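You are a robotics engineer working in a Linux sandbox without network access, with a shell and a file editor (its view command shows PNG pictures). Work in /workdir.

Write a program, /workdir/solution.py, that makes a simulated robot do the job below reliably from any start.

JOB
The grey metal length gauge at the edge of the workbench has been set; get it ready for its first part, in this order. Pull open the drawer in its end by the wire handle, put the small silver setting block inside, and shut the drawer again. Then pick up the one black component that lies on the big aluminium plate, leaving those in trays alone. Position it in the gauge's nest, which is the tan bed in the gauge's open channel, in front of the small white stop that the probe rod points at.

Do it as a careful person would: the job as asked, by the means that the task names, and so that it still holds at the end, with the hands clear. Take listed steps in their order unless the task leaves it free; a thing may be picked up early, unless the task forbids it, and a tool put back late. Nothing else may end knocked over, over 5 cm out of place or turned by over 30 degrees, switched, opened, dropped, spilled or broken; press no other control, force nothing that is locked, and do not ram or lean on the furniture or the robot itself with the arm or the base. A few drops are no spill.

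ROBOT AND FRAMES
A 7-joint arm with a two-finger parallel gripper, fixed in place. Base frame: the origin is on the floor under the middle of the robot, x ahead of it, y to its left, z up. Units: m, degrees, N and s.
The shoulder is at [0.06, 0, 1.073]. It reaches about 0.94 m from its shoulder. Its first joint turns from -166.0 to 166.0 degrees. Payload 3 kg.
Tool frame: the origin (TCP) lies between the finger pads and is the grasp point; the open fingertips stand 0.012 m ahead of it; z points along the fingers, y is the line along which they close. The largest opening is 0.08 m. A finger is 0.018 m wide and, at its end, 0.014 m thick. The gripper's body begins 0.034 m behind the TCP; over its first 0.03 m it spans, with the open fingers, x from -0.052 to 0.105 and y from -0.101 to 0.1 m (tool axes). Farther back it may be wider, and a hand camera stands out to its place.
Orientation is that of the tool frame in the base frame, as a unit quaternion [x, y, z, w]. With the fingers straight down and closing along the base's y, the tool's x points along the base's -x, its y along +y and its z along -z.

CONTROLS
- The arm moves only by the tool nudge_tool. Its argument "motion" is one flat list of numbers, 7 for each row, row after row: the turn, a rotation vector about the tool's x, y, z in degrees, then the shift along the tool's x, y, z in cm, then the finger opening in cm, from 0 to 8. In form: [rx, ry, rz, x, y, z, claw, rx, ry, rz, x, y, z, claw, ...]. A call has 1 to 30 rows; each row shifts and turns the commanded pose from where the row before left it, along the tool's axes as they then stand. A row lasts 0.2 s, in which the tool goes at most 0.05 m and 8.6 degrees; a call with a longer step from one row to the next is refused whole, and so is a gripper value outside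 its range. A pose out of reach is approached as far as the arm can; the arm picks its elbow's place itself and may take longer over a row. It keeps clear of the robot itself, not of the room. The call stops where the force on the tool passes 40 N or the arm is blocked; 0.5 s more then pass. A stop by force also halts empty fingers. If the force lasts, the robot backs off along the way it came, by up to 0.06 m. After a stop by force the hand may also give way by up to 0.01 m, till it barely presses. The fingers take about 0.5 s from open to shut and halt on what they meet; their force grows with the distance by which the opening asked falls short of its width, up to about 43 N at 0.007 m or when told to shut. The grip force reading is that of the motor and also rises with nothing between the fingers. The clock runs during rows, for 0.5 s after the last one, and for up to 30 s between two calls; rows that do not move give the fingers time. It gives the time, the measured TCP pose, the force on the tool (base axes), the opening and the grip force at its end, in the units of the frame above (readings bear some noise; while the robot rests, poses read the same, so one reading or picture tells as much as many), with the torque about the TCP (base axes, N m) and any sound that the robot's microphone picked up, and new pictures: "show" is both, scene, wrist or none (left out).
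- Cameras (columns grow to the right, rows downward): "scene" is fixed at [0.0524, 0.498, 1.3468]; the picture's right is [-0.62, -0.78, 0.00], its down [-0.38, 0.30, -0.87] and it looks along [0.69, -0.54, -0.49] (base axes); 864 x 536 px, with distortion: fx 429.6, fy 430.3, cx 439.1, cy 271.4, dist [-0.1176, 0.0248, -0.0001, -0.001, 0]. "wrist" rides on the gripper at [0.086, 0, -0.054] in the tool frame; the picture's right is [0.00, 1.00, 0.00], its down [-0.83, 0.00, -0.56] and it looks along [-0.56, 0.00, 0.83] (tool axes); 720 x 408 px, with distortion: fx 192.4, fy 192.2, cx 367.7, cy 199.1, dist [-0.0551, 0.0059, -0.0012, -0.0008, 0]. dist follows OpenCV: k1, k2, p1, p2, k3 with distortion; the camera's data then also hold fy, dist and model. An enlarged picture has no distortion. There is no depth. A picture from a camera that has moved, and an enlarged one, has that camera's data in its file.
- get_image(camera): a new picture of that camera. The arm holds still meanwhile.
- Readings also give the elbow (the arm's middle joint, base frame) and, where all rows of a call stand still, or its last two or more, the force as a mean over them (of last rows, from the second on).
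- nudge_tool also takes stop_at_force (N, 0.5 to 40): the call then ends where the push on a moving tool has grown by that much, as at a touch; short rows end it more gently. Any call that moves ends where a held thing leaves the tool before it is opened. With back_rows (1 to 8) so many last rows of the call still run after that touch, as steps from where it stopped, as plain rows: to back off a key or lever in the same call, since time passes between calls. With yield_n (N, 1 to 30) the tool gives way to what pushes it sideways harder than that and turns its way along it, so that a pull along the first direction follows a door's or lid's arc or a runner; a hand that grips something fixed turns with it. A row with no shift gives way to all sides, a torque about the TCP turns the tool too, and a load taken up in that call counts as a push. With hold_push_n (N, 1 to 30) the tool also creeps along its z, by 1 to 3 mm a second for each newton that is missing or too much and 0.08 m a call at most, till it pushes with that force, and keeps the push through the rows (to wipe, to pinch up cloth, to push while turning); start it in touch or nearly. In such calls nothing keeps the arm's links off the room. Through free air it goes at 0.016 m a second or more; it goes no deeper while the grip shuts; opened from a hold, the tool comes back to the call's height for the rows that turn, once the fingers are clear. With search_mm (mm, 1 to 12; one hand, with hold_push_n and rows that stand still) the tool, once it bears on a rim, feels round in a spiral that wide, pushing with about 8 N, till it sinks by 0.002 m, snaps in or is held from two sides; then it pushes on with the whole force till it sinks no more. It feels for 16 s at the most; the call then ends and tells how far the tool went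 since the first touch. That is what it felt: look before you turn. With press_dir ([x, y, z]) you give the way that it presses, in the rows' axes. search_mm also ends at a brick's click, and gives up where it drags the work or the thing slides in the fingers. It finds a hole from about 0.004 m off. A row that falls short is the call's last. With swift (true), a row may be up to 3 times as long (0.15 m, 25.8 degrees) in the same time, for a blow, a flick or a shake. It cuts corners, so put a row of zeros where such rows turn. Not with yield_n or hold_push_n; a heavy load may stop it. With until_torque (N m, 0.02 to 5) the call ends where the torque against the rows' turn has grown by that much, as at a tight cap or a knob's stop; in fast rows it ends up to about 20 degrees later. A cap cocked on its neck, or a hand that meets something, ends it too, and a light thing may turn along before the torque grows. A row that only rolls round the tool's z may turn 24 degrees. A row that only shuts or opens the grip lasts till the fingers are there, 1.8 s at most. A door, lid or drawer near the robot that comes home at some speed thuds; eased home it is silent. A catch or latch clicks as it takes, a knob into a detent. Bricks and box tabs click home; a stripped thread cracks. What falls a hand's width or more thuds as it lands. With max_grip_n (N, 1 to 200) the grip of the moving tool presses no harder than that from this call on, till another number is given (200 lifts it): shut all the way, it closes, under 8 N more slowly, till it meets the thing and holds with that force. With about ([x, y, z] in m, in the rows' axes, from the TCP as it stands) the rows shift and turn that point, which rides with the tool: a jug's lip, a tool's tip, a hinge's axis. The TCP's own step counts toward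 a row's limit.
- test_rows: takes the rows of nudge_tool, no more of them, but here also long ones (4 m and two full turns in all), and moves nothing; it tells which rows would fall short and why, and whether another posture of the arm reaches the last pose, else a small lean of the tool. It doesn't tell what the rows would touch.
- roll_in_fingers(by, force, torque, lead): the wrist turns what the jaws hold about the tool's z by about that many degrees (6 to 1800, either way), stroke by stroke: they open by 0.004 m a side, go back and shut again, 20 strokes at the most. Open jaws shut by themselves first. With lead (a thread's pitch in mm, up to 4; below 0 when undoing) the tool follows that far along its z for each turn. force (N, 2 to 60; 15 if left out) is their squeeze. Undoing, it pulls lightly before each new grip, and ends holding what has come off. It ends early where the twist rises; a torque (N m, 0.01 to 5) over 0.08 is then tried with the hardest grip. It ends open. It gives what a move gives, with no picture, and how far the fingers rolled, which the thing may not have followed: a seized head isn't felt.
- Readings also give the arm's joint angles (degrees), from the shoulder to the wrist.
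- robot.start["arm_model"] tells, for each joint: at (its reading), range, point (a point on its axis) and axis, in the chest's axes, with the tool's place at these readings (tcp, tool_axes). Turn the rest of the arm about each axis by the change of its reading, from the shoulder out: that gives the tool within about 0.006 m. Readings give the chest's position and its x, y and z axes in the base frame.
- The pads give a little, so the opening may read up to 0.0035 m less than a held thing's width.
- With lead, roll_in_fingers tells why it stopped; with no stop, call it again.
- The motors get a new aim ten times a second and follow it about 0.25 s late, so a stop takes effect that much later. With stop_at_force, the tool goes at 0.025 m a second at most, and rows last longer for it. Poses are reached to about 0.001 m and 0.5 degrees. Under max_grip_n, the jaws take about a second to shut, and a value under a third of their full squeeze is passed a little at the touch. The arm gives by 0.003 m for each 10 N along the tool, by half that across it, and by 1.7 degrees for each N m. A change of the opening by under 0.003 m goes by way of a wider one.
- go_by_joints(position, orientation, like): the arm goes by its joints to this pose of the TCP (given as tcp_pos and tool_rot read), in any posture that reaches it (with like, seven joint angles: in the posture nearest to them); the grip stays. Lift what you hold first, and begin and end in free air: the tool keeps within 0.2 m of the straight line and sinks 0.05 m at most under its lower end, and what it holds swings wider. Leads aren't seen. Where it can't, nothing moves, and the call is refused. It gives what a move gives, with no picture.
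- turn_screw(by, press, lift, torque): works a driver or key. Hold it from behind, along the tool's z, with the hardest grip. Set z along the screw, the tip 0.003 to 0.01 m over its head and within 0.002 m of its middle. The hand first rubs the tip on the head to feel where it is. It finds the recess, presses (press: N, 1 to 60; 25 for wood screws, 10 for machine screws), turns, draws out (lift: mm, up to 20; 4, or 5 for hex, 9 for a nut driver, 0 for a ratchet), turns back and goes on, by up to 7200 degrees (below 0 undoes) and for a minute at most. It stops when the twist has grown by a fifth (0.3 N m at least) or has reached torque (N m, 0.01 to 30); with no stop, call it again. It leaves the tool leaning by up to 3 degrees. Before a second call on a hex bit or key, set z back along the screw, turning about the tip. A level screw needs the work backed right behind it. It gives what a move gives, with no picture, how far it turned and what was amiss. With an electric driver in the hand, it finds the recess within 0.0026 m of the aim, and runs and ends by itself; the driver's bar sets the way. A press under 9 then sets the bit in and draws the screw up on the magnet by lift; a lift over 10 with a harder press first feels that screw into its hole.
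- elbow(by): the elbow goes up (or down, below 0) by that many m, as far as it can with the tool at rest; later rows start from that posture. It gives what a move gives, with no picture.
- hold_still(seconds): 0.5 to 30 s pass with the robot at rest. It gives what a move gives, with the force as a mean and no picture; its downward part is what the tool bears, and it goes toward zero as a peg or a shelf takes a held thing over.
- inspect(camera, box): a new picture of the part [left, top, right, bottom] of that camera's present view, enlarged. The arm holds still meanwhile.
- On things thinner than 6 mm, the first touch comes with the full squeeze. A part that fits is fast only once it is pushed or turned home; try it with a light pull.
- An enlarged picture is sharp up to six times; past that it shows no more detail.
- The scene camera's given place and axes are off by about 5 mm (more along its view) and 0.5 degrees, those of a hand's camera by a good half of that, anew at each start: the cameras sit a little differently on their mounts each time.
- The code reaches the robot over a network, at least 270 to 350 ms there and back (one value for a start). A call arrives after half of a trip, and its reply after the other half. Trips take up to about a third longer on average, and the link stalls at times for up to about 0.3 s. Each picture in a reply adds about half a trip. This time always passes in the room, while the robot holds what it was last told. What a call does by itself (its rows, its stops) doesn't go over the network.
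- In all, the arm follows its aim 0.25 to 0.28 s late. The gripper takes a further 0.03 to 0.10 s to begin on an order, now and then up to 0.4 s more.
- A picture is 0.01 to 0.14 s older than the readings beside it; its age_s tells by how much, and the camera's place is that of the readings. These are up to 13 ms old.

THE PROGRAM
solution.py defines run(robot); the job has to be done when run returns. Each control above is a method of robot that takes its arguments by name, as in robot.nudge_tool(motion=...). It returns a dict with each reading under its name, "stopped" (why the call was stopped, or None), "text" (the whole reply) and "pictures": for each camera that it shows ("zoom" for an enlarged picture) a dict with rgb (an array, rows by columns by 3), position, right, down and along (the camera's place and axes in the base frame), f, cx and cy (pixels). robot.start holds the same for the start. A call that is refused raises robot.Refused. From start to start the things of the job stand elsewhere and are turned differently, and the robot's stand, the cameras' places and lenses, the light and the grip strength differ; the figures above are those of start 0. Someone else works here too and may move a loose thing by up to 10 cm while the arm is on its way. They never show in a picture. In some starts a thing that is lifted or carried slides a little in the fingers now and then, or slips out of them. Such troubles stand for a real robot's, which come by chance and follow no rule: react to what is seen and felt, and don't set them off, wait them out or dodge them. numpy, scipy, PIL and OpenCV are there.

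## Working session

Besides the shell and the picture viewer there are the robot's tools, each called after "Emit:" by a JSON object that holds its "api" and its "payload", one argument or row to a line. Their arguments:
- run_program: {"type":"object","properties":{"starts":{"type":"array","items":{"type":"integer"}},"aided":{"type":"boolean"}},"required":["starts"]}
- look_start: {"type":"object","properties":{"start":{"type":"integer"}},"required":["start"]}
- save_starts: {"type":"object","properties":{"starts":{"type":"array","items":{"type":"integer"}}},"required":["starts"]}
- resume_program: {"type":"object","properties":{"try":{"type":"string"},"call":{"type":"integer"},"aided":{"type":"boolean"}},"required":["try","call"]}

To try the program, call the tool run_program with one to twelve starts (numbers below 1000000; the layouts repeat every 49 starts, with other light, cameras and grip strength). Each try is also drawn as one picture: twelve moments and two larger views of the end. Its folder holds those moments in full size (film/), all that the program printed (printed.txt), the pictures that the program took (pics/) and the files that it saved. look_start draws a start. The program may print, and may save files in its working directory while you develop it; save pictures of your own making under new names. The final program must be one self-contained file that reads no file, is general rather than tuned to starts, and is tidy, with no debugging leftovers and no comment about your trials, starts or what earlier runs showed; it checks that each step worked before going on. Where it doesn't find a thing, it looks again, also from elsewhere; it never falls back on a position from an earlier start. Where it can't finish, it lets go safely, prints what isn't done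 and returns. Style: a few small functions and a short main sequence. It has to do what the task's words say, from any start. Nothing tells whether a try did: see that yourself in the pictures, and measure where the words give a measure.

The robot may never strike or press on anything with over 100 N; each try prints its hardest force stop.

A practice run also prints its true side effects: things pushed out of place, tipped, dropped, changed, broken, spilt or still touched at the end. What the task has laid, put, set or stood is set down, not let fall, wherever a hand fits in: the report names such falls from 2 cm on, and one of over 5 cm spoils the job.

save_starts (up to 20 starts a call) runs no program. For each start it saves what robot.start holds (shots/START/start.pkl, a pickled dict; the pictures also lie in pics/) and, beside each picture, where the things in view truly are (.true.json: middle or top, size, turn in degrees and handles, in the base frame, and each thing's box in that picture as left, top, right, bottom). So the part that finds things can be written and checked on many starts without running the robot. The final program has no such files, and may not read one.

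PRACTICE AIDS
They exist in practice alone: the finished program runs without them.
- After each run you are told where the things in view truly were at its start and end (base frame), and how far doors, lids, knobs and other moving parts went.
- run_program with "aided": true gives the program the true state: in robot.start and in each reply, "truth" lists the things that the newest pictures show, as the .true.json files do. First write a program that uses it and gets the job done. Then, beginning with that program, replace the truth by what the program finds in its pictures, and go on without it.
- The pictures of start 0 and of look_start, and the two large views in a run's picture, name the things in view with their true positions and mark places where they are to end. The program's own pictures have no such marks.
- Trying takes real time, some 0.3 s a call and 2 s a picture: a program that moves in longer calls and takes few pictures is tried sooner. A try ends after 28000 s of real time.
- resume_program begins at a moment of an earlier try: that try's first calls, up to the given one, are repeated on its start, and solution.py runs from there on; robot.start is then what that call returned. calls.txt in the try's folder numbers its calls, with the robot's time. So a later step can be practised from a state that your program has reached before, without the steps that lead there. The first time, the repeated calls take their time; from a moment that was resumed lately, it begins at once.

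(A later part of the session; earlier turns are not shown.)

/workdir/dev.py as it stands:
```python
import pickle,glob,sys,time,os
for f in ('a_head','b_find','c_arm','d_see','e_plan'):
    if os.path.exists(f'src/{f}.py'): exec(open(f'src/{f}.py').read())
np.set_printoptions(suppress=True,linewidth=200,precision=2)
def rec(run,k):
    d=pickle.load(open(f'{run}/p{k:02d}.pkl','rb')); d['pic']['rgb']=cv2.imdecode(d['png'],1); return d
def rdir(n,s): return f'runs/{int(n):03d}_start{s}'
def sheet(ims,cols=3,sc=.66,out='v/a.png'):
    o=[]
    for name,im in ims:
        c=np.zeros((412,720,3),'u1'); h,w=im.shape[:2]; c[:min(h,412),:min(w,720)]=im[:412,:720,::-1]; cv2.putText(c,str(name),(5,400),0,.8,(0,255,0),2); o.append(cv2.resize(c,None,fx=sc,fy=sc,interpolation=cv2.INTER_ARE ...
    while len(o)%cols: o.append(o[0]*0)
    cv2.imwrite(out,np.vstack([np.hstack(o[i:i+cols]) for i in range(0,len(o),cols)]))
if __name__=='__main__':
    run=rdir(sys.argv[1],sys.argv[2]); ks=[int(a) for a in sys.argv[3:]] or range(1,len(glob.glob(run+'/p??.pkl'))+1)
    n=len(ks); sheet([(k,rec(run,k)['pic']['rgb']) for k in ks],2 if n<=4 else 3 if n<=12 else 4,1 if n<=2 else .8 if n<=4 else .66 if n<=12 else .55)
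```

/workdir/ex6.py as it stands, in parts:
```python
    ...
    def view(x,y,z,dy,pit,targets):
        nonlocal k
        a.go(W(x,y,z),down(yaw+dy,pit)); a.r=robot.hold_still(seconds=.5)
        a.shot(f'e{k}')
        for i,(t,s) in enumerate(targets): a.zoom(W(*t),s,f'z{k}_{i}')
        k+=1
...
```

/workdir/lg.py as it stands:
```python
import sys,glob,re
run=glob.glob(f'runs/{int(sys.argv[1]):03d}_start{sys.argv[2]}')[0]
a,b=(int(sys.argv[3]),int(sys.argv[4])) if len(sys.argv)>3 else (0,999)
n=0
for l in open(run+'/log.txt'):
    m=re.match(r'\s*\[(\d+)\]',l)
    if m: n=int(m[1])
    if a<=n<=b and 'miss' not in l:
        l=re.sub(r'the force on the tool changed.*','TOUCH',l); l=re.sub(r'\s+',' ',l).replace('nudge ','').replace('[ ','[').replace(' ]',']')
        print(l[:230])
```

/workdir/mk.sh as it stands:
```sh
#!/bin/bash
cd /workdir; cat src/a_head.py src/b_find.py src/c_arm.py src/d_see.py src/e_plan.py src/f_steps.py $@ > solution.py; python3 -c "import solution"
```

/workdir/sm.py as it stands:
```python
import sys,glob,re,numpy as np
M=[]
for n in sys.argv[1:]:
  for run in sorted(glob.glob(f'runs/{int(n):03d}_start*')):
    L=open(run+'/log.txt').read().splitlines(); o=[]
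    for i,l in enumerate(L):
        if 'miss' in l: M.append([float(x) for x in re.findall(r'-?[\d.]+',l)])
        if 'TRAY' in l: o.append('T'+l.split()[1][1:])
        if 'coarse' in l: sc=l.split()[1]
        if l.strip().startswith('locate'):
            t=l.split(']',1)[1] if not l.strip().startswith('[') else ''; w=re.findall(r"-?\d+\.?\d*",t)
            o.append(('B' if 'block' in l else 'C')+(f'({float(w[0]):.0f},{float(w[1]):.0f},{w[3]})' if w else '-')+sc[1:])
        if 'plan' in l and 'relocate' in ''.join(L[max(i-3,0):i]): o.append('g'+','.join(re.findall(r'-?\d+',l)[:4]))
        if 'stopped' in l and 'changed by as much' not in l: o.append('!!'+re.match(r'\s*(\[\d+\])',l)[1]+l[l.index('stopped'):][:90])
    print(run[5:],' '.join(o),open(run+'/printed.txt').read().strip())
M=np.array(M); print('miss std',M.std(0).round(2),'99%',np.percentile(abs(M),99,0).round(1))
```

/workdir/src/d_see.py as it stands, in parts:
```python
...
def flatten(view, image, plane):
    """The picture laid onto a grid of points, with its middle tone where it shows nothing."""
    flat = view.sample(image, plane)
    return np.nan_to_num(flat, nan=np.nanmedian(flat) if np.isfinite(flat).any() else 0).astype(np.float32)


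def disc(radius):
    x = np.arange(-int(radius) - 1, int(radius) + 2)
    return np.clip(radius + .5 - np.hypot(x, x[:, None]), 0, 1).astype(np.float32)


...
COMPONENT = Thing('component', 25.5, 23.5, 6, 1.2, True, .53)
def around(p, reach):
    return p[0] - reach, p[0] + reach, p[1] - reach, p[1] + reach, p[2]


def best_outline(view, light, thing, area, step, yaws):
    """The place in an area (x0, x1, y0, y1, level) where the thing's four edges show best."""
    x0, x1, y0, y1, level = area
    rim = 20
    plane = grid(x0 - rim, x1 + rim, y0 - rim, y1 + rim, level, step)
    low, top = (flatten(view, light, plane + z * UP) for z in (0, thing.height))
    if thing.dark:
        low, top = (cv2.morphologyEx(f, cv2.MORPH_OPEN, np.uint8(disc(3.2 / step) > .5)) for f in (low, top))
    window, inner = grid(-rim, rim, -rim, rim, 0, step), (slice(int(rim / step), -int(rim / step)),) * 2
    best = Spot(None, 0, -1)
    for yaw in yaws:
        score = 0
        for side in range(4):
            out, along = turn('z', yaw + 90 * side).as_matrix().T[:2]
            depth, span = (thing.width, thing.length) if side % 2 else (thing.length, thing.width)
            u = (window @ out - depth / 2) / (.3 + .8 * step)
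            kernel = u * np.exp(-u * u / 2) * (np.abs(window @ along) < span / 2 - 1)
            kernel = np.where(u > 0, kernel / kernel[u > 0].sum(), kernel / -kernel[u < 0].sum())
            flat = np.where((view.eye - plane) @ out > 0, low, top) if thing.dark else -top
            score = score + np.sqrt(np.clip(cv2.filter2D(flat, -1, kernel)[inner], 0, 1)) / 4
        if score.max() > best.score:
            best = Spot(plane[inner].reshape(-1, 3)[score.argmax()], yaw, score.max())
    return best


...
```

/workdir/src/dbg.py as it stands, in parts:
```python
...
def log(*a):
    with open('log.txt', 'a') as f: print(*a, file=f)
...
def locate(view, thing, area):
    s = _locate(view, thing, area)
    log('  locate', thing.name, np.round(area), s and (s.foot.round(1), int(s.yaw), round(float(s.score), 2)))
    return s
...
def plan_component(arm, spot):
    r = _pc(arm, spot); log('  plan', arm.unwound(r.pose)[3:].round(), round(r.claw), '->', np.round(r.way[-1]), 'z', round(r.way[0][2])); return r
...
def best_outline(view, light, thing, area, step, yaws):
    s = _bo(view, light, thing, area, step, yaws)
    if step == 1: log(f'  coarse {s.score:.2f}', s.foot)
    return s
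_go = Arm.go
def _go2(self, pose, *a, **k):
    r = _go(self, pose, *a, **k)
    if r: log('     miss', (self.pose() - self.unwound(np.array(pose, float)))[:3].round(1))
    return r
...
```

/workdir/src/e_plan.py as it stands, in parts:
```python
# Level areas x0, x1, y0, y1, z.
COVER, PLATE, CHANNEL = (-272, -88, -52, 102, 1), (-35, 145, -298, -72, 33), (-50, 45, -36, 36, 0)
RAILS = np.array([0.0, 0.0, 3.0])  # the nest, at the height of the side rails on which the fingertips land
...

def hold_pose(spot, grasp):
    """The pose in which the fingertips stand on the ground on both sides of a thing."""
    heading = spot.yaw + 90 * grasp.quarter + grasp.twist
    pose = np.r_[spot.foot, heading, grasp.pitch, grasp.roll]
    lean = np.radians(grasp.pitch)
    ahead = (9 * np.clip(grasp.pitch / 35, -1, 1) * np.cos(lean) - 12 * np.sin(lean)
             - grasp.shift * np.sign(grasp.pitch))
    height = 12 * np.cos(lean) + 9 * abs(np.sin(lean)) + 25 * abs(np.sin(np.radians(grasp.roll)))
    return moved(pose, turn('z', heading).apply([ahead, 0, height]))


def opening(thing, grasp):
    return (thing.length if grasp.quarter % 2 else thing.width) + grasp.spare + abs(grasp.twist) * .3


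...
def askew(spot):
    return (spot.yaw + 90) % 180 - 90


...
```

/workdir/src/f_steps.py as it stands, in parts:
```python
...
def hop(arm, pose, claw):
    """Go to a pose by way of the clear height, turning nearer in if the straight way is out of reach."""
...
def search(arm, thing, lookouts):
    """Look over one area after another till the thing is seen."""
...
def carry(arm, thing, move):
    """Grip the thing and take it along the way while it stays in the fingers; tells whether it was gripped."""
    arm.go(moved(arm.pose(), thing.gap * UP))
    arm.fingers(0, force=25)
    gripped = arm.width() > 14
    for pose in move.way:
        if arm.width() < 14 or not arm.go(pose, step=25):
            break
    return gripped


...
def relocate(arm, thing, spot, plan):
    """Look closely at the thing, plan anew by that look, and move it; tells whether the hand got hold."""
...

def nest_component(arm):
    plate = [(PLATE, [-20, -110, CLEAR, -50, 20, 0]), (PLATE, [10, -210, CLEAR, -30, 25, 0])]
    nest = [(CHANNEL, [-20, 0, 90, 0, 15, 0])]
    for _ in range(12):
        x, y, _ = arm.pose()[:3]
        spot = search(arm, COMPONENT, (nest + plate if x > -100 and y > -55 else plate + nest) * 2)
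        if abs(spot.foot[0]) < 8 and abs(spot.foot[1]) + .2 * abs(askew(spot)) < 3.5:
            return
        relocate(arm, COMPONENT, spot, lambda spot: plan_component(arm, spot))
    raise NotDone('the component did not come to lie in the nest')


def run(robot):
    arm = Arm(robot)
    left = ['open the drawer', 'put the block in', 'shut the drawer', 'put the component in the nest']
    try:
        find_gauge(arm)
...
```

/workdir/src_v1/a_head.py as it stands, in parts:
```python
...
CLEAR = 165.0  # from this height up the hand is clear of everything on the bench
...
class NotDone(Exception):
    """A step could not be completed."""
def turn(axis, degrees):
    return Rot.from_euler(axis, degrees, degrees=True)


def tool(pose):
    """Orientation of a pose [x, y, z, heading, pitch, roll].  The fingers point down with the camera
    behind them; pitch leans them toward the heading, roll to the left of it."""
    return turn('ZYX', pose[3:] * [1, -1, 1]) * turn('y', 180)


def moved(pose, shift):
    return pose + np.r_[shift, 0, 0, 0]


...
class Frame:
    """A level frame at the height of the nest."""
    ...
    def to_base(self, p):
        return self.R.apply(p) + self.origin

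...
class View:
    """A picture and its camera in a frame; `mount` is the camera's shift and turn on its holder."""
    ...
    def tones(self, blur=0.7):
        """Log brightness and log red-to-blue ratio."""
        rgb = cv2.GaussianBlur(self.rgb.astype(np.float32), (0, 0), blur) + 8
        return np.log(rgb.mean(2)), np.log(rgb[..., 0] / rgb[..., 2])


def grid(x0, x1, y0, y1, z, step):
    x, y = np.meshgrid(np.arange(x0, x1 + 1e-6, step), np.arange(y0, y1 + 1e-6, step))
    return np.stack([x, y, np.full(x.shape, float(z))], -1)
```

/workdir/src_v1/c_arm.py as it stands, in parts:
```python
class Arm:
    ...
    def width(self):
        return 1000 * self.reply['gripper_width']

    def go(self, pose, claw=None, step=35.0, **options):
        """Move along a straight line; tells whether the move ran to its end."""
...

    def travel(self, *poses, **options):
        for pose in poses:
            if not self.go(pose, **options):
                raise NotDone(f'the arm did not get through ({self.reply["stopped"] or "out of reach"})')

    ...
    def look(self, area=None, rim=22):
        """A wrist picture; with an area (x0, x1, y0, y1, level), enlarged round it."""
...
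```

View /workdir/v/a.png

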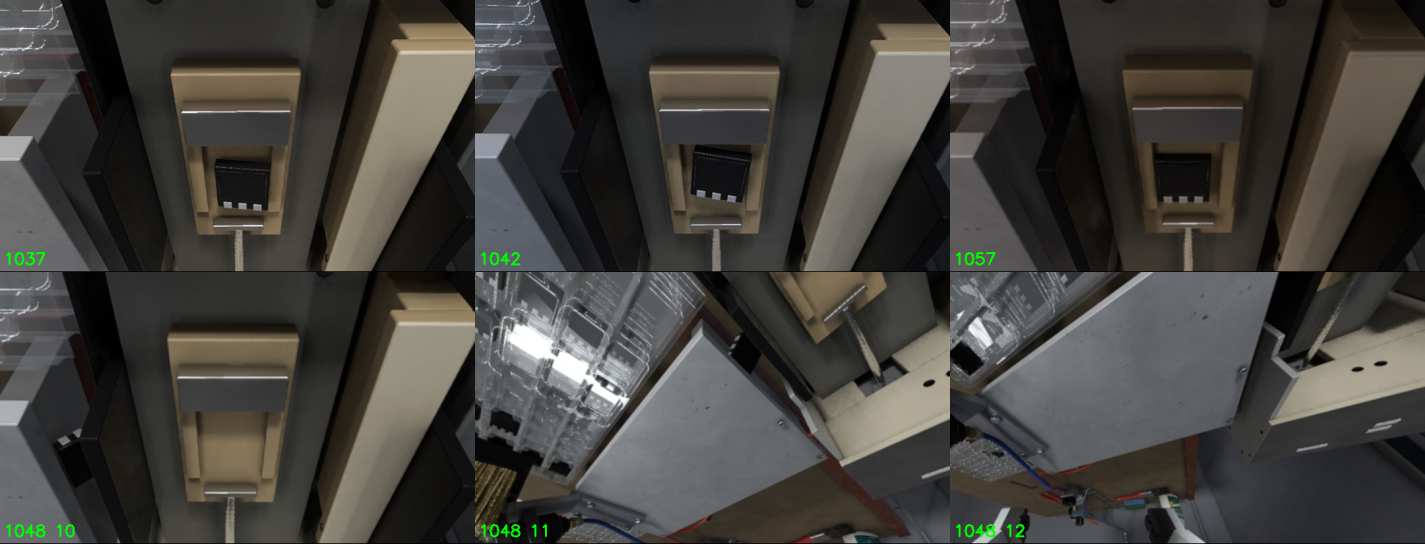

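```bash
cd /workdir && cat > t_place.py <<'E'
import glob,re,sys,numpy as np
R=[]
for n in sys.argv[1:]:
 for run in sorted(glob.glob(f'runs/{int(n):03d}_start*')):
    L=[l for l in open(run+'/log.txt') if 'miss' not in l]; last=None; prev=None
    for l in L:
        m=re.match(r'\s*\[(\d+)\] nudge t\d+ \[(.*?)\] \[(.*?)\] F \[(.*?)\] w([\d.]+)/',l)
        if m:
            p=np.array(m[2].split(),float); e=np.array(m[3].split(),float); w=float(m[5])
            if 29<w<31 and prev and 22<prev[2]<24.5 and abs(p[0])<15 and abs(p[1])<10 and p[2]<25: last=(prev[0],p,e,pp[0])
            pp=prev; prev=(p,e,w)
        if l.strip().startswith('locate component [-50') and last and 'None' not in l:
            w=[float(x) for x in re.findall(r'-?\d+\.?\d*',l.split(']',1)[1])]
            print(run[5:],'above',last[3][:2],'touch',last[0],last[2],'seen',w[:2],(w[3]+90)%180-90); R.append([*last[0],*last[2],*w[:2]]); last=None
R=np.array(R); sgn=np.cos(np.radians(R[:,3])); tip=R[:,1]+10*np.sin(np.radians(R[:,5]))*sgn
print('tcp y',R[:,1].mean(),R[:,1].std(),'seen',R[:,7].mean(),R[:,7].std(),'res',(R[:,7]-tip).mean(),(R[:,7]-tip).std())
E
python3 t_place.py 21 22 23 24 26
```

```text
021_start14 above [-0.3  0.5] touch [ 0.1  1.4 16.3] [0.1 0.1 3.2] seen [0.5, 1.0] 0.0
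021_start22 above [1.2 0.9] touch [ 1.5 -0.8 16.5] [ 0.1 -0.1  3. ] seen [2.5, -1.0] -90.0
021_start7 above [-0.3 -0.1] touch [ 1.   1.1 16.4] [-0.1  0.3  2.8] seen [1.5, 2.2] 0.0
022_start12 above [ 0.2 -0.7] touch [-0.1  0.5 17.7] [ 0.3 10.1  3. ] seen [-1.0, 1.8] 0.0
022_start15 above [-1.4  1. ] touch [ 0.5  0.6 17.1] [0.1 4.8 3.2] seen [1.2, 0.2] 0.0
022_start41 above [-1.2  0.3] touch [ 0.4  0.5 17.6] [-0.  10.   2.6] seen [-5.0, 1.8] 0.0
022_start5 above [0.5 0.3] touch [ 0.5  0.2 17.1] [-0.   5.3  3. ] seen [0.2, 1.0] 0.0
023_start1031 above [0.4 0.9] touch [-0.  -1.3 17.1] [-0.1  5.1  3. ] seen [-1.0, -1.2] 0.0
023_start1032 above [ 0.3 -0.9] touch [ 0.  -1.3 16.4] [-0.2 -0.   2.9] seen [-0.5, -0.2] 0.0
023_start1033 above [-0.5 -0.8] touch [ 0.   0.4 17.8] [-0.3 10.2  2.9] seen [-0.2, -0.2] 0.0
023_start1035 above [1.3 0.1] touch [ 0.2  0.  18.1] [ 0.1 10.2  3.2] seen [-0.2, 1.0] 0.0
023_start1052 above [1.6 1.1] touch [ 0.5  1.5 17.6] [ 0.1 10.   2.7] seen [-2.0, 1.5] 0.0
024_start23 above [ 1.7 -0.4] touch [-0.2 -1.9 18.5] [ 0.4 10.3  3.1] seen [-3.0, -1.5] 5.0
024_start33 above [-0.   0.2] touch [-0.4  0.8 16.3] [0.1 0.1 2.9] seen [-1.0, 1.8] -5.0
024_start4 above [0.4 0.7] touch [ 0.7  0.6 16.6] [ 0.3 -0.1  3.2] seen [0.2, 2.2] 0.0
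024_start6 above [1.1 0. ] touch [ 0.9 -1.  17.8] [-0.  10.   2.7] seen [-1.5, 0.5] 0.0
026_start1037 above [ 0.2 -2.2] touch [ 0.5  0.4 17.6] [-0.2  5.1  3.3] seen [1.8, 1.5] 0.0
026_start1038 above [ 0.5 -0.4] touch [-0.2 -0.9 17.1] [-0.2  5.2  3. ] seen [-0.5, -0.5] 0.0
026_start1046 above [ 1.7 -0.8] touch [ 1.  -0.7 16.3] [0.  0.1 3.1] seen [0.2, 0.0] 0.0
026_start1047 above [-0.9 -0.6] touch [-0.4 -1.1 18.3] [-0.3  9.9  2.9] seen [-1.8, -1.5] 0.0
026_start1049 above [1.  0.7] touch [-0.2  0.  16.5] [-0.2  0.3  3. ] seen [-1.2, -0.2] -5.0
026_start1050 above [-4.7 -0.6] touch [-5.5 -0.4 19. ] [ 0.1 10.2  3. ] seen [-3.2, -0.5] 2.0
026_start1053 above [ 0.9 -0.9] touch [-0.  -0.3 17. ] [-0.  -0.1  3.2] seen [0.2, -0.2] 0.0
026_start1054 above [ 0.6 -0.4] touch [ 0.8 -0.3 16.5] [-0.2 -0.1  3. ] seen [-0.2, 0.8] 0.0
026_start1056 above [0.4 0.3] touch [-0.1  1.  17.9] [-0.2 10.   3. ] seen [-5.5, 2.5] -2.0
026_start1057 above [-0.4  1.1] touch [ 0.1  0.5 16.4] [-0.   0.2  3.1] seen [1.2, 2.5] -5.0
tcp y -0.019230769230769214 0.884924695087854 seen 0.5884615384615385 1.2235908451001984 res 0.08433762403929689 0.7389848191183338
```

```bash
cd /workdir && cat > t_bed.py <<'E'
from dev import *
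ims=[]
for run in sorted(glob.glob('runs/02[1236]_start*')):
    k=len(glob.glob(run+'/p??.pkl')); d=rec(run,k); v=View(d['pic'],Frame(*d['frame']),d['mount'])
    if abs(v.eye[1])>10: continue
    light,warm=v.tones()
    g=grid(-48,42,-30,30,0,.1); f=flatten(v,warm,g); ys=g[:,0,1]; pr=np.median(f,1); dp=np.convolve(np.gradient(pr),np.ones(7)/7,'same')
    a=ys[np.argmax(dp*(ys<-18)*(ys>-27))]; b=ys[np.argmin(dp*(ys>18)*(ys<27))]
    s=locate(v,COMPONENT,CHANNEL)
    print(run[5:],f'edges {a:.1f} {b:.1f} mid {(a+b)/2:.2f}', s and (s.foot[:2], f'rel {s.foot[1]-(a+b)/2:.1f}', (s.yaw+90)%180-90))
    if run[5:] in ('026_start1037','026_start1042','026_start1056','026_start1057','023_start1052','026_start1047'):
        g=grid(-30,30,-26,26,3,.125); im=np.dstack([flatten(v,v.rgb[...,c].astype('f4'),g) for c in range(3)]); im=np.clip(im*1.6,0,255).astype('u1')
        for y in (-14.7,0,14.7): im[int((y+26)/.125),::4]=(0,255,0)
        ims.append((run[9:],im))
sheet(ims,3,.66)
E
python3 t_bed.py; python3 lg.py 26 1056 52 66 | cut -c1-150
```

```text
021_start1 edges -23.0 23.2 mid 0.10 (array([-5.25, -0.5 ]), 'rel -0.6', np.int64(0))
021_start14 edges -23.5 22.6 mid -0.45 (array([0.5, 1. ]), 'rel 1.4', np.int64(0))
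021_start22 edges -22.5 23.6 mid 0.55 (array([ 3.  , -0.25]), 'rel -0.8', np.int64(0))
021_start7 edges -23.0 23.1 mid 0.05 (array([1.5 , 2.25]), 'rel 2.2', np.int64(0))
022_start12 edges -23.1 23.1 mid 0.00 (array([-1.  ,  1.75]), 'rel 1.7', np.int64(0))
022_start15 edges -22.3 23.8 mid 0.75 (array([1.25, 0.25]), 'rel -0.5', np.int64(0))
022_start41 edges -23.5 22.7 mid -0.40 (array([-5.  ,  1.75]), 'rel 2.1', np.int64(0))
022_start5 edges -23.1 23.0 mid -0.05 (array([0.25, 1.  ]), 'rel 1.0', np.int64(0))
023_start1031 edges -23.4 22.8 mid -0.30 (array([-1.  , -1.25]), 'rel -1.0', np.int64(0))
023_start1032 edges -22.8 23.4 mid 0.30 (array([-0.5 , -0.25]), 'rel -0.6', np.int64(0))
023_start1033 edges -24.4 22.0 mid -1.20 (array([-0.25, -0.25]), 'rel 0.9', np.int64(0))
023_start1035 edges -23.9 22.4 mid -0.75 (array([-0.25,  1.  ]), 'rel 1.7', np.int64(0))
023_start1052 edges -23.6 22.4 mid -0.60 (array([-2. ,  1.5]), 'rel 2.1', np.int64(0))
023_start1057 edges -22.4 23.3 mid 0.45 (array([-1., -7.]), 'rel -7.5', np.int64(-11))
026_start1037 edges -23.9 22.1 mid -0.90 (array([1.75, 1.5 ]), 'rel 2.4', np.int64(0))
026_start1038 edges -22.5 23.7 mid 0.60 (array([-0.5, -0.5]), 'rel -1.1', np.int64(0))
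026_start1042 edges -22.8 23.3 mid 0.25 (array([-4.5,  2. ]), 'rel 1.7', np.int64(-6))
026_start1046 edges -22.0 24.1 mid 1.05 (array([0.25, 0.  ]), 'rel -1.1', np.int64(0))
026_start1047 edges -23.6 22.7 mid -0.45 (array([-1.75, -1.5 ]), 'rel -1.1', np.int64(0))
026_start1049 edges -23.0 23.0 mid 0.00 (array([-1.25, -0.25]), 'rel -0.3', np.int64(-5))
026_start1050 edges -23.7 22.4 mid -0.65 (array([-3.25, -0.5 ]), 'rel 0.1', np.int64(2))
026_start1053 edges -22.7 23.5 mid 0.40 (array([ 0.25, -0.25]), 'rel -0.7', np.int64(0))
026_start1054 edges -23.4 22.8 mid -0.30 (array([-0.25,  0.75]), 'rel 1.0', np.int64(0))
026_start1056 edges -22.4 23.7 mid 0.65 (array([-5.5,  2.5]), 'rel 1.8', np.int64(-2))
026_start1057 edges -22.4 23.5 mid 0.55 (array([ 0.75, -1.5 ]), 'rel -2.1', np.int64(0))
 [52] pic 8 search 
 coarse 0.78 [49. -125. 33.] 
 locate component [-35 145 -298 -72 33] (array([48.2, -125.2, 33.]), 180, 0.56) 
 plan [0. 20. 0.] 36 -> [0. -0. 28. 360. 10. 3.] z 58 
 [53] t109 [30.3 -126.8 165.7] [0.4 19.9 -0.3] F [1. -0.6 0.2] w35.9/0 [-37 54 22 55 -11 55 -21] 
 [54] t110 [30.3 -125.6 102.1] [-0.5 20.5 0.] F [-0.2 0.3 0.2] w35.9/0 [-37 57 21 60 -11 47 -21] 
 [55] pic 9 relocate 
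 coarse 0.98 [49.25 -125.25 33.] 
 locate component [36. 60. -137. -113. 33.] (array([49.2, -125.2, 33.]), 180, 0.88) 
 plan [-0. 20. 0.] 36 -> [0. -0. 28. 360. 10. 3.] z 58 
 [56] t112 [49.4 -125.2 59.6] [-0. 19.8 0.2] F [0.6 0.8 -0.7] w35.9/0 [-33 67 20 47 -11 50 -22] 
 [57] t116 [51.2 -125.2 47.6] [-0. 19.8 0.2] F [0.2 0.1 -0.6] w35.9/0 [-33 69 19 45 -11 50 -22] stopped in row 15: TOUCH 
 [58] t117 [50.5 -124.3 48.6] [-0. 19.8 0.2] F [1.1 0.3 0.1] w35.9/0 [-33 68 19 46 -11 50 -22] 
 [59] t119 [50.6 -124.3 48.7] [-0. 19.8 0.2] F [0.5 0. 0.3] w23.3/20 [-33 68 19 46 -11 50 -22] 
 [60] t120 [49.3 -124.7 57.2] [0.1 20.1 -0.2] F [-0.6 -0.1 0.] w23.3/21 [-33 66 19 48 -11 49 -22] 
 [61] t122 [-12.4 -100.1 58.6] [-0. 19.9 0.2] F [0.2 0.2 -0.5] w23.3/21 [-40 49 20 81 -11 35 -20] 
 [62] t124 [0.6 -0.2 58.5] [0.3 9.9 2.9] F [0.7 -0.4 -0.2] w23.3/21 [-30 49 19 77 -11 48 -12] 
 [63] t125 [0.4 0.3 28.8] [-0.2 10. 2.9] F [-1.2 0.8 -0.4] w23.3/21 [-30 51 18 77 -11 45 -12] 
 [64] t128 [-0.1 1. 17.9] [-0.2 10. 3.] F [0. 1.3 0.5] w23.3/21 [-30 52 18 77 -12 44 -12] stopped in row 12: TOUCH 
 [65] t130 [-0.1 0.9 17.9] [-0.2 10. 3.] F [-0.6 0.3 -0.8] w29.9/0 [-30 52 18 77 -12 44 -12] 
 [66] t131 [1. 0.4 28.9] [-0.2 9.9 3.] F [-0.3 0.1 -0.2] w29.9/0 [-30 51 18 77 -11 45 -12] 
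```

View /workdir/v/a.png

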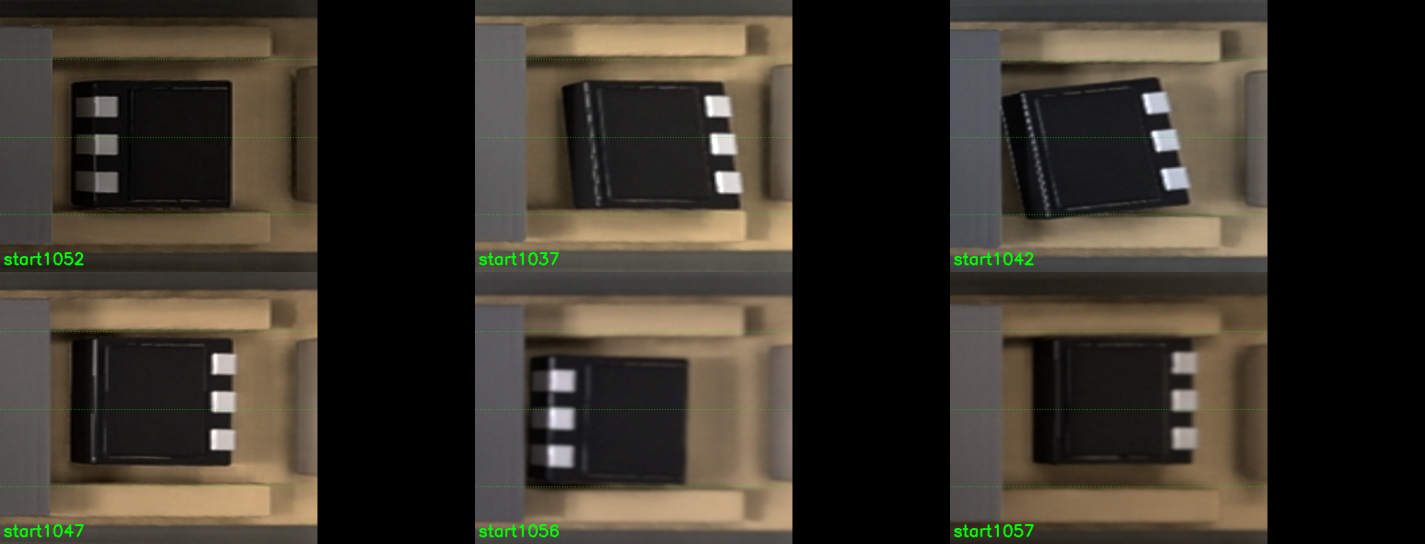

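```bash
cd /workdir && cat > t_yaw.py <<'E'
from dev import *
ims=[]
for n,s,k in ((26,1049,None),(26,1057,-2),(26,1037,None),(26,1042,None),(26,1053,None),(26,1056,None)):
    run=rdir(n,s); K=len(glob.glob(run+'/p??.pkl')); d=rec(run,K+(k or 0)); v=View(d['pic'],Frame(*d['frame']),d['mount'])
    light=v.tones()[0]; sp=locate(v,COMPONENT,CHANNEL); y0=round(sp.yaw/180)*180
    print(s,sp.foot,sp.yaw,np.array([best_outline(v,light,COMPONENT,around(sp.foot,3),.25,[y0+y]).score for y in range(-10,11,1)]).round(3)*1000)
    g=grid(-22,22,-22,22,6,.125); f=flatten(v,light,g); o=cv2.morphologyEx(f, cv2.MORPH_OPEN, np.uint8(disc(3.2 / .125) > .5))
    im=np.hstack([f,o]); im=np.uint8((im-im.min())/np.ptp(im)*255); ims.append((s,np.dstack([im]*3)))
sheet(ims,3,.66)
E
python3 t_yaw.py
```

```text
1049 [-1.25 -0.25  0.  ] 175 [555. 572. 590. 604. 622. 690. 664. 673. 678. 679. 689. 680. 676. 667. 657. 644. 627. 639. 566. 546. 524.]
1057 [1.25 2.5  0.  ] 355 [524. 538. 552. 562. 572. 641. 607. 612. 613. 611. 615. 604. 600. 593. 585. 576. 604. 558. 550. 539. 526.]
1037 [1.75 1.5  0.  ] 0 [533. 551. 574. 599. 668. 651. 678. 701. 720. 731. 745. 738. 731. 714. 690. 664. 669. 606. 585. 565. 547.]
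1042 [-4.5  2.   0. ] 354 [660. 679. 692. 695. 718. 706. 696. 683. 669. 654. 650. 631. 620. 609. 597. 583. 588. 534. 528. 522. 515.]
1053 [ 0.25 -0.25  0.  ] 180 [559. 580. 602. 623. 643. 677. 707. 720. 730. 735. 744. 731. 727. 720. 707. 689. 674. 647. 603. 579. 554.]
1056 [-5.5  2.5  0. ] 178 [556. 576. 602. 629. 657. 687. 749. 749. 757. 755. 754. 729. 713. 698. 687. 675. 663. 651. 653. 578. 562.]
```

View /workdir/v/a.png

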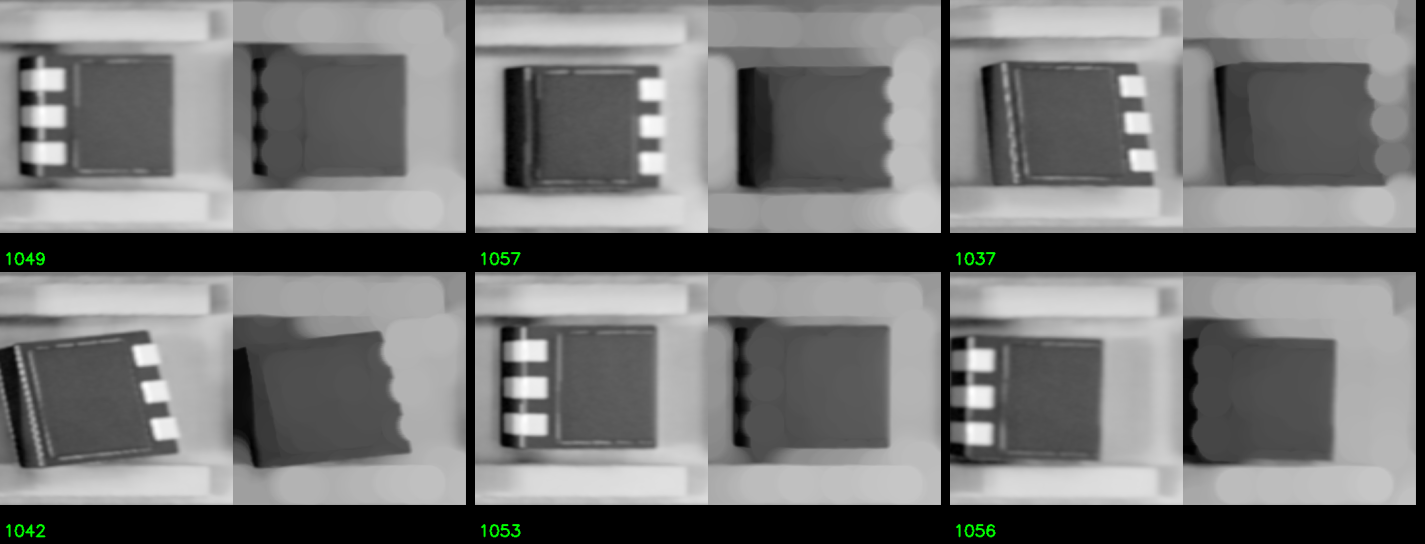

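```bash
cd /workdir && python3 - <<'E'
p='src/d_see.py'; s=open(p).read()
s=s.replace("""            flat = np.where((view.eye - plane) @ out > 0, low, top) if thing.dark else -top
            score = score + np.sqrt(np.clip(cv2.filter2D(flat, -1, kernel)[inner], 0, 1)) / 4
""","""            edge = cv2.filter2D(top if thing.dark else -top, -1, kernel)
            if thing.dark:  # a side that faces the camera is as dark as the top, and shows the foot's edge
                edge = np.where((view.eye - plane) @ out > depth / 2, cv2.filter2D(low, -1, kernel), edge)
            score = score + np.sqrt(np.clip(edge[inner], 0, 1)) / 4
""")
s=s.rstrip('\n')+'''


def bed_middle(view):
    """How far to the side of its reckoned place the nest's tan bed shows."""
    plane = grid(-48, 42, -27, 27, 0, .1)
    warmth = np.median(flatten(view, view.tones()[1], plane), axis=1)
    y = plane[warmth > (warmth.max() + warmth.min()) / 2, 0, 1]
    return (y.min() + y.max()) / 2 if y.size and abs(np.ptp(y) - 46) < 2 else 0


'''
open(p,'w').write(s)

p='src/e_plan.py'; s=open(p).read()
a=s.index('def hold_pose'); b=s.index('def opening')
s=s[:a]+'''def hold_pose(spot, grasp):
    """The pose in which the fingertips stand on the ground on both sides of a thing."""
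    heading = spot.yaw + 90 * grasp.quarter + grasp.twist
    lean, roll = np.radians([grasp.pitch, grasp.roll])
    ahead = 9 * np.clip(grasp.pitch / 35, -1, 1) * np.cos(lean) - 12 * np.sin(lean) - grasp.shift * np.sign(lean)
    height = 12 * np.cos(lean) + 9 * abs(np.sin(lean)) + 25 * abs(np.sin(roll))
    place = spot.foot + turn('z', heading).apply([ahead, -11 * np.sin(roll), height])
    return np.r_[place, heading, grasp.pitch, grasp.roll]


'''+s[b:]
s=s.replace("(-35, 145, -298, -72, 33)","(-35, 145, -298, -67, 33)")
open(p,'w').write(s)

p='src/c_arm.py'; s=open(p).read()
a=s.index('    def go('); b=s.index('    def travel')
s=s[:a]+'''    def go(self, *poses, claw=None, step=35.0, **options):
        """Move along straight lines from pose to pose; tells whether the move ran to its end."""
        self.claw = self.claw if claw is None else claw
        stops, path = [moved(self.pose(), self.slack), *map(self.unwound, poses)], []
        for a, b in zip(stops, stops[1:]):
            path += list(np.linspace(a, b, int(max(np.linalg.norm((b - a)[:3]) / step, np.abs(b - a)[3:].sum() / 8)) + 2))
        rows = [np.r_[(tool(a).inv() * tool(b)).as_rotvec(degrees=True), tool(a).inv().apply((b - a)[:3]) / 10,
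                      self.claw / 10] for a, b in zip(path, path[1:])]
        for i in range(0, len(rows), 30):
            self.reply = self.robot.nudge_tool(motion=np.concatenate(rows[i:i + 30]).tolist(), **options)
            if self.reply['stopped']:
                break
        miss = (stops[-1] - self.pose())[:3]
        arrived = not self.reply['stopped'] and np.linalg.norm(miss) < 8
        self.slack = .7 * np.clip(miss, -2, 2) * arrived
        return arrived

'''+s[b:]
open(p,'w').write(s)

p='src/f_steps.py'; s=open(p).read()
s=s.replace("""    gripped = arm.width() > 14
    for pose in move.way:
        if arm.width() < 14 or not arm.go(pose, step=25):
            break
    return gripped
""","""    gripped = arm.width() > 14
    if gripped:
        arm.go(*move.way)
    return gripped
""")
a=s.index('def nest_component'); b=s.index('def run')
s=s[:a]+'''def nest_component(arm):
    over_nest = np.array([-20, 0, 90, 0, 15, 0])
    hop(arm, over_nest, claw=80)
    arm.frame = Frame(*arm.frame.to_base([0, bed_middle(arm.look(CHANNEL)), 0])[:2], arm.frame.yaw)
    nest = [(CHANNEL, over_nest)]
    plate = [(PLATE, [-20, -110, CLEAR, -50, 20, 0]), (PLATE, [10, -210, CLEAR, -30, 25, 0])]
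    spot = search(arm, COMPONENT, plate * 2)
    for _ in range(12):
        relocate(arm, COMPONENT, spot, lambda spot: plan_component(arm, spot))
        spot = search(arm, COMPONENT, (nest + plate if arm.pose()[1] > -55 else plate + nest) * 2)
        if abs(spot.foot[0]) < 6 and abs(spot.foot[1]) + .22 * abs(askew(spot)) < 1.9:  # flat between the rails
            return
    raise NotDone('the component did not come to lie in the nest')


'''+s[b:]
open(p,'w').write(s)
p='src/dbg.py'; s=open(p).read()
s=s.replace("""def _go2(self, pose, *a, **k):
    r = _go(self, pose, *a, **k)
""","""def _go2(self, *a, **k):
    r = _go(self, *a, **k); pose = a[-1]
""")
s+='''_bm = bed_middle
def bed_middle(view):
    r = _bm(view); log(f'  BED {r:.2f}'); return r
'''
open(p,'w').write(s)
p='sm.py'; s=open(p).read()
s=s.replace("        if 'coarse' in l","        if 'BED' in l: o.append('bed'+l.split()[1])\n        if 'coarse' in l")
s=s.replace("{float(w[1]):.0f},","{float(w[1]):.{1 if abs(float(w[1]))<6 else 0}f},").replace("l[l.index('stopped'):][:90]","l[l.index('stopped'):].replace('stopped in row','r').replace('the held thing left the tool; the commanded pose is now the measured one','SLIP'+l[l.index(' t'):l.index(']',l.index(' t'))])[:90]")
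open(p,'w').write(s)
E
./mk.sh src/dbg.py; sed -i 's/^sheet.*//' t_yaw.py; python3 t_yaw.py; cat > t_all.py <<'E'
from dev import *
import time
out=[]
for run in sorted(glob.glob('runs/02[346]_start*')):
    L=open(run+'/log.txt').read().splitlines(); k=None
    for l in L:
        if '] pic' in l: k=int(l.split()[2])
        if l.strip().startswith('locate comp'):
            import re
            area=[float(x) for x in re.findall(r'-?\d+\.?\d*',l.split(']')[0])]
            if area[0]==-35: area=PLATE
            d=rec(run,k); v=View(d['pic'],Frame(*d['frame']),d['mount']); t=time.time()
            s=best_outline(v,v.tones()[0],COMPONENT,area,1,np.arange(0,180,6))
            if area is PLATE or area[0]==-50:
                out.append((round(float(s.score),2),run[5:],k,'P' if area is PLATE else 'N','None' in l,s.foot[:2].astype(int).tolist(), round(bed_middle(v),2) if area[0]==-50 else '',round(time.time()-t,1)))
out.sort()
for o in out[:42]: print(*o)
print(len(out), [o[6] for o in out if o[3]=='N'].count(0))
E
python3 t_all.py
```

```text
1049 [-1.5  -0.25  0.  ] 180 [555. 572. 590. 604. 622. 639. 664. 673. 678. 679. 689. 680. 676. 667. 657. 644. 626. 585. 566. 546. 524.]
1057 [1.25 2.5  0.  ] 360 [524. 538. 552. 562. 572. 588. 607. 612. 613. 611. 615. 604. 600. 593. 585. 576. 559. 558. 550. 539. 526.]
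1037 [1.75 1.5  0.  ] 0 [533. 551. 574. 599. 626. 651. 678. 701. 720. 731. 745. 738. 731. 714. 690. 664. 627. 606. 585. 565. 547.]
1042 [-4.5  2.   0. ] 355 [660. 679. 692. 695. 691. 706. 696. 683. 669. 654. 650. 631. 620. 609. 597. 583. 569. 532. 528. 522. 515.]
1053 [ 0.25 -0.25  0.  ] 180 [559. 580. 602. 623. 643. 666. 705. 720. 730. 735. 744. 731. 727. 720. 707. 689. 668. 625. 603. 579. 554.]
1056 [-5.5  2.5  0. ] 178 [556. 576. 602. 629. 657. 685. 733. 749. 757. 755. 754. 729. 713. 698. 687. 675. 663. 648. 596. 578. 562.]
0.37 026_start1048 11 P True [71, -71]  0.9
0.38 026_start1048 14 P True [72, -71]  0.9
0.39 024_start6 11 P True [73, -69]  1.0
0.4 024_start6 14 P True [73, -69]  1.0
0.45 026_start1048 10 N True [45, 33] -1.1 0.3
0.45 026_start1048 13 N True [45, 33] -1.2 0.3
0.49 024_start6 10 N True [1, -35] -0.1 0.3
0.49 024_start6 13 N True [1, -35] -0.1 0.3
0.54 024_start23 10 N False [-12, 35] 0.25 0.3
0.56 024_start6 12 P True [23, -67]  1.0
0.57 024_start4 12 N False [-11, -34] -0.6 0.3
0.57 024_start6 15 P True [25, -67]  1.0
0.58 026_start1048 12 P True [13, -67]  0.9
0.58 026_start1048 15 P True [13, -67]  1.0
0.6 024_start33 47 N False [-14, -33] 1.05 0.2
0.61 023_start1057 8 P False [83, -199]  1.0
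0.62 026_start1057 8 P False [83, -199]  0.9
0.64 026_start1057 10 P False [58, -276]  0.9
0.68 026_start1049 8 P False [95, -202]  0.9
0.7 023_start1032 8 P False [61, -215]  1.0
0.72 023_start1035 8 P False [33, -209]  0.9
0.72 024_start23 16 N False [-9, 34] 0.15 0.3
0.72 024_start23 32 N False [-8, 34] 0.1 0.3
0.73 024_start23 20 N False [-9, 34] 0.0 0.3
0.74 024_start23 12 N False [-8, 34] 0.05 0.3
0.74 024_start23 26 N False [-8, 34] 0.1 0.2
0.74 024_start23 30 N False [-8, 34] 0.1 0.3
0.74 026_start1054 8 P False [111, -139]  0.9
0.75 024_start23 24 N False [-8, 34] 0.15 0.3
0.75 026_start1047 8 P False [88, -278]  0.9
0.76 024_start23 5 P False [74, -210]  1.0
0.76 024_start23 14 N False [-8, 34] 0.0 0.3
0.76 024_start23 28 N False [-8, 34] 0.0 0.3
0.77 024_start23 18 N False [-8, 34] 0.0 0.3
0.77 024_start23 22 N False [-8, 34] 0.05 0.3
0.77 026_start1053 8 P False [72, -185]  0.9
0.77 026_start1057 16 N False [0, -2] 0.55 0.2
0.78 023_start1057 10 N False [-2, -7] 0.4 0.3
0.78 024_start33 5 P False [81, -228]  1.0
0.78 026_start1042 11 P False [71, -248]  1.0
0.78 026_start1056 8 P False [49, -125]  0.9
0.79 024_start33 15 N False [-1, -17] 1.3 0.2
105 4
```

```bash
cd /workdir && sed -i 's/(-35, 145, -298, -67, 33)/(-35, 145, -298, -72, 33)/' src/e_plan.py && ./mk.sh src/dbg.py && python3 -c "print([1029+l for l in (29,30,31,32,34,35,36,37,38,39,42,43)])"
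```

```text
[1058, 1059, 1060, 1061, 1063, 1064, 1065, 1066, 1067, 1068, 1071, 1072]
```

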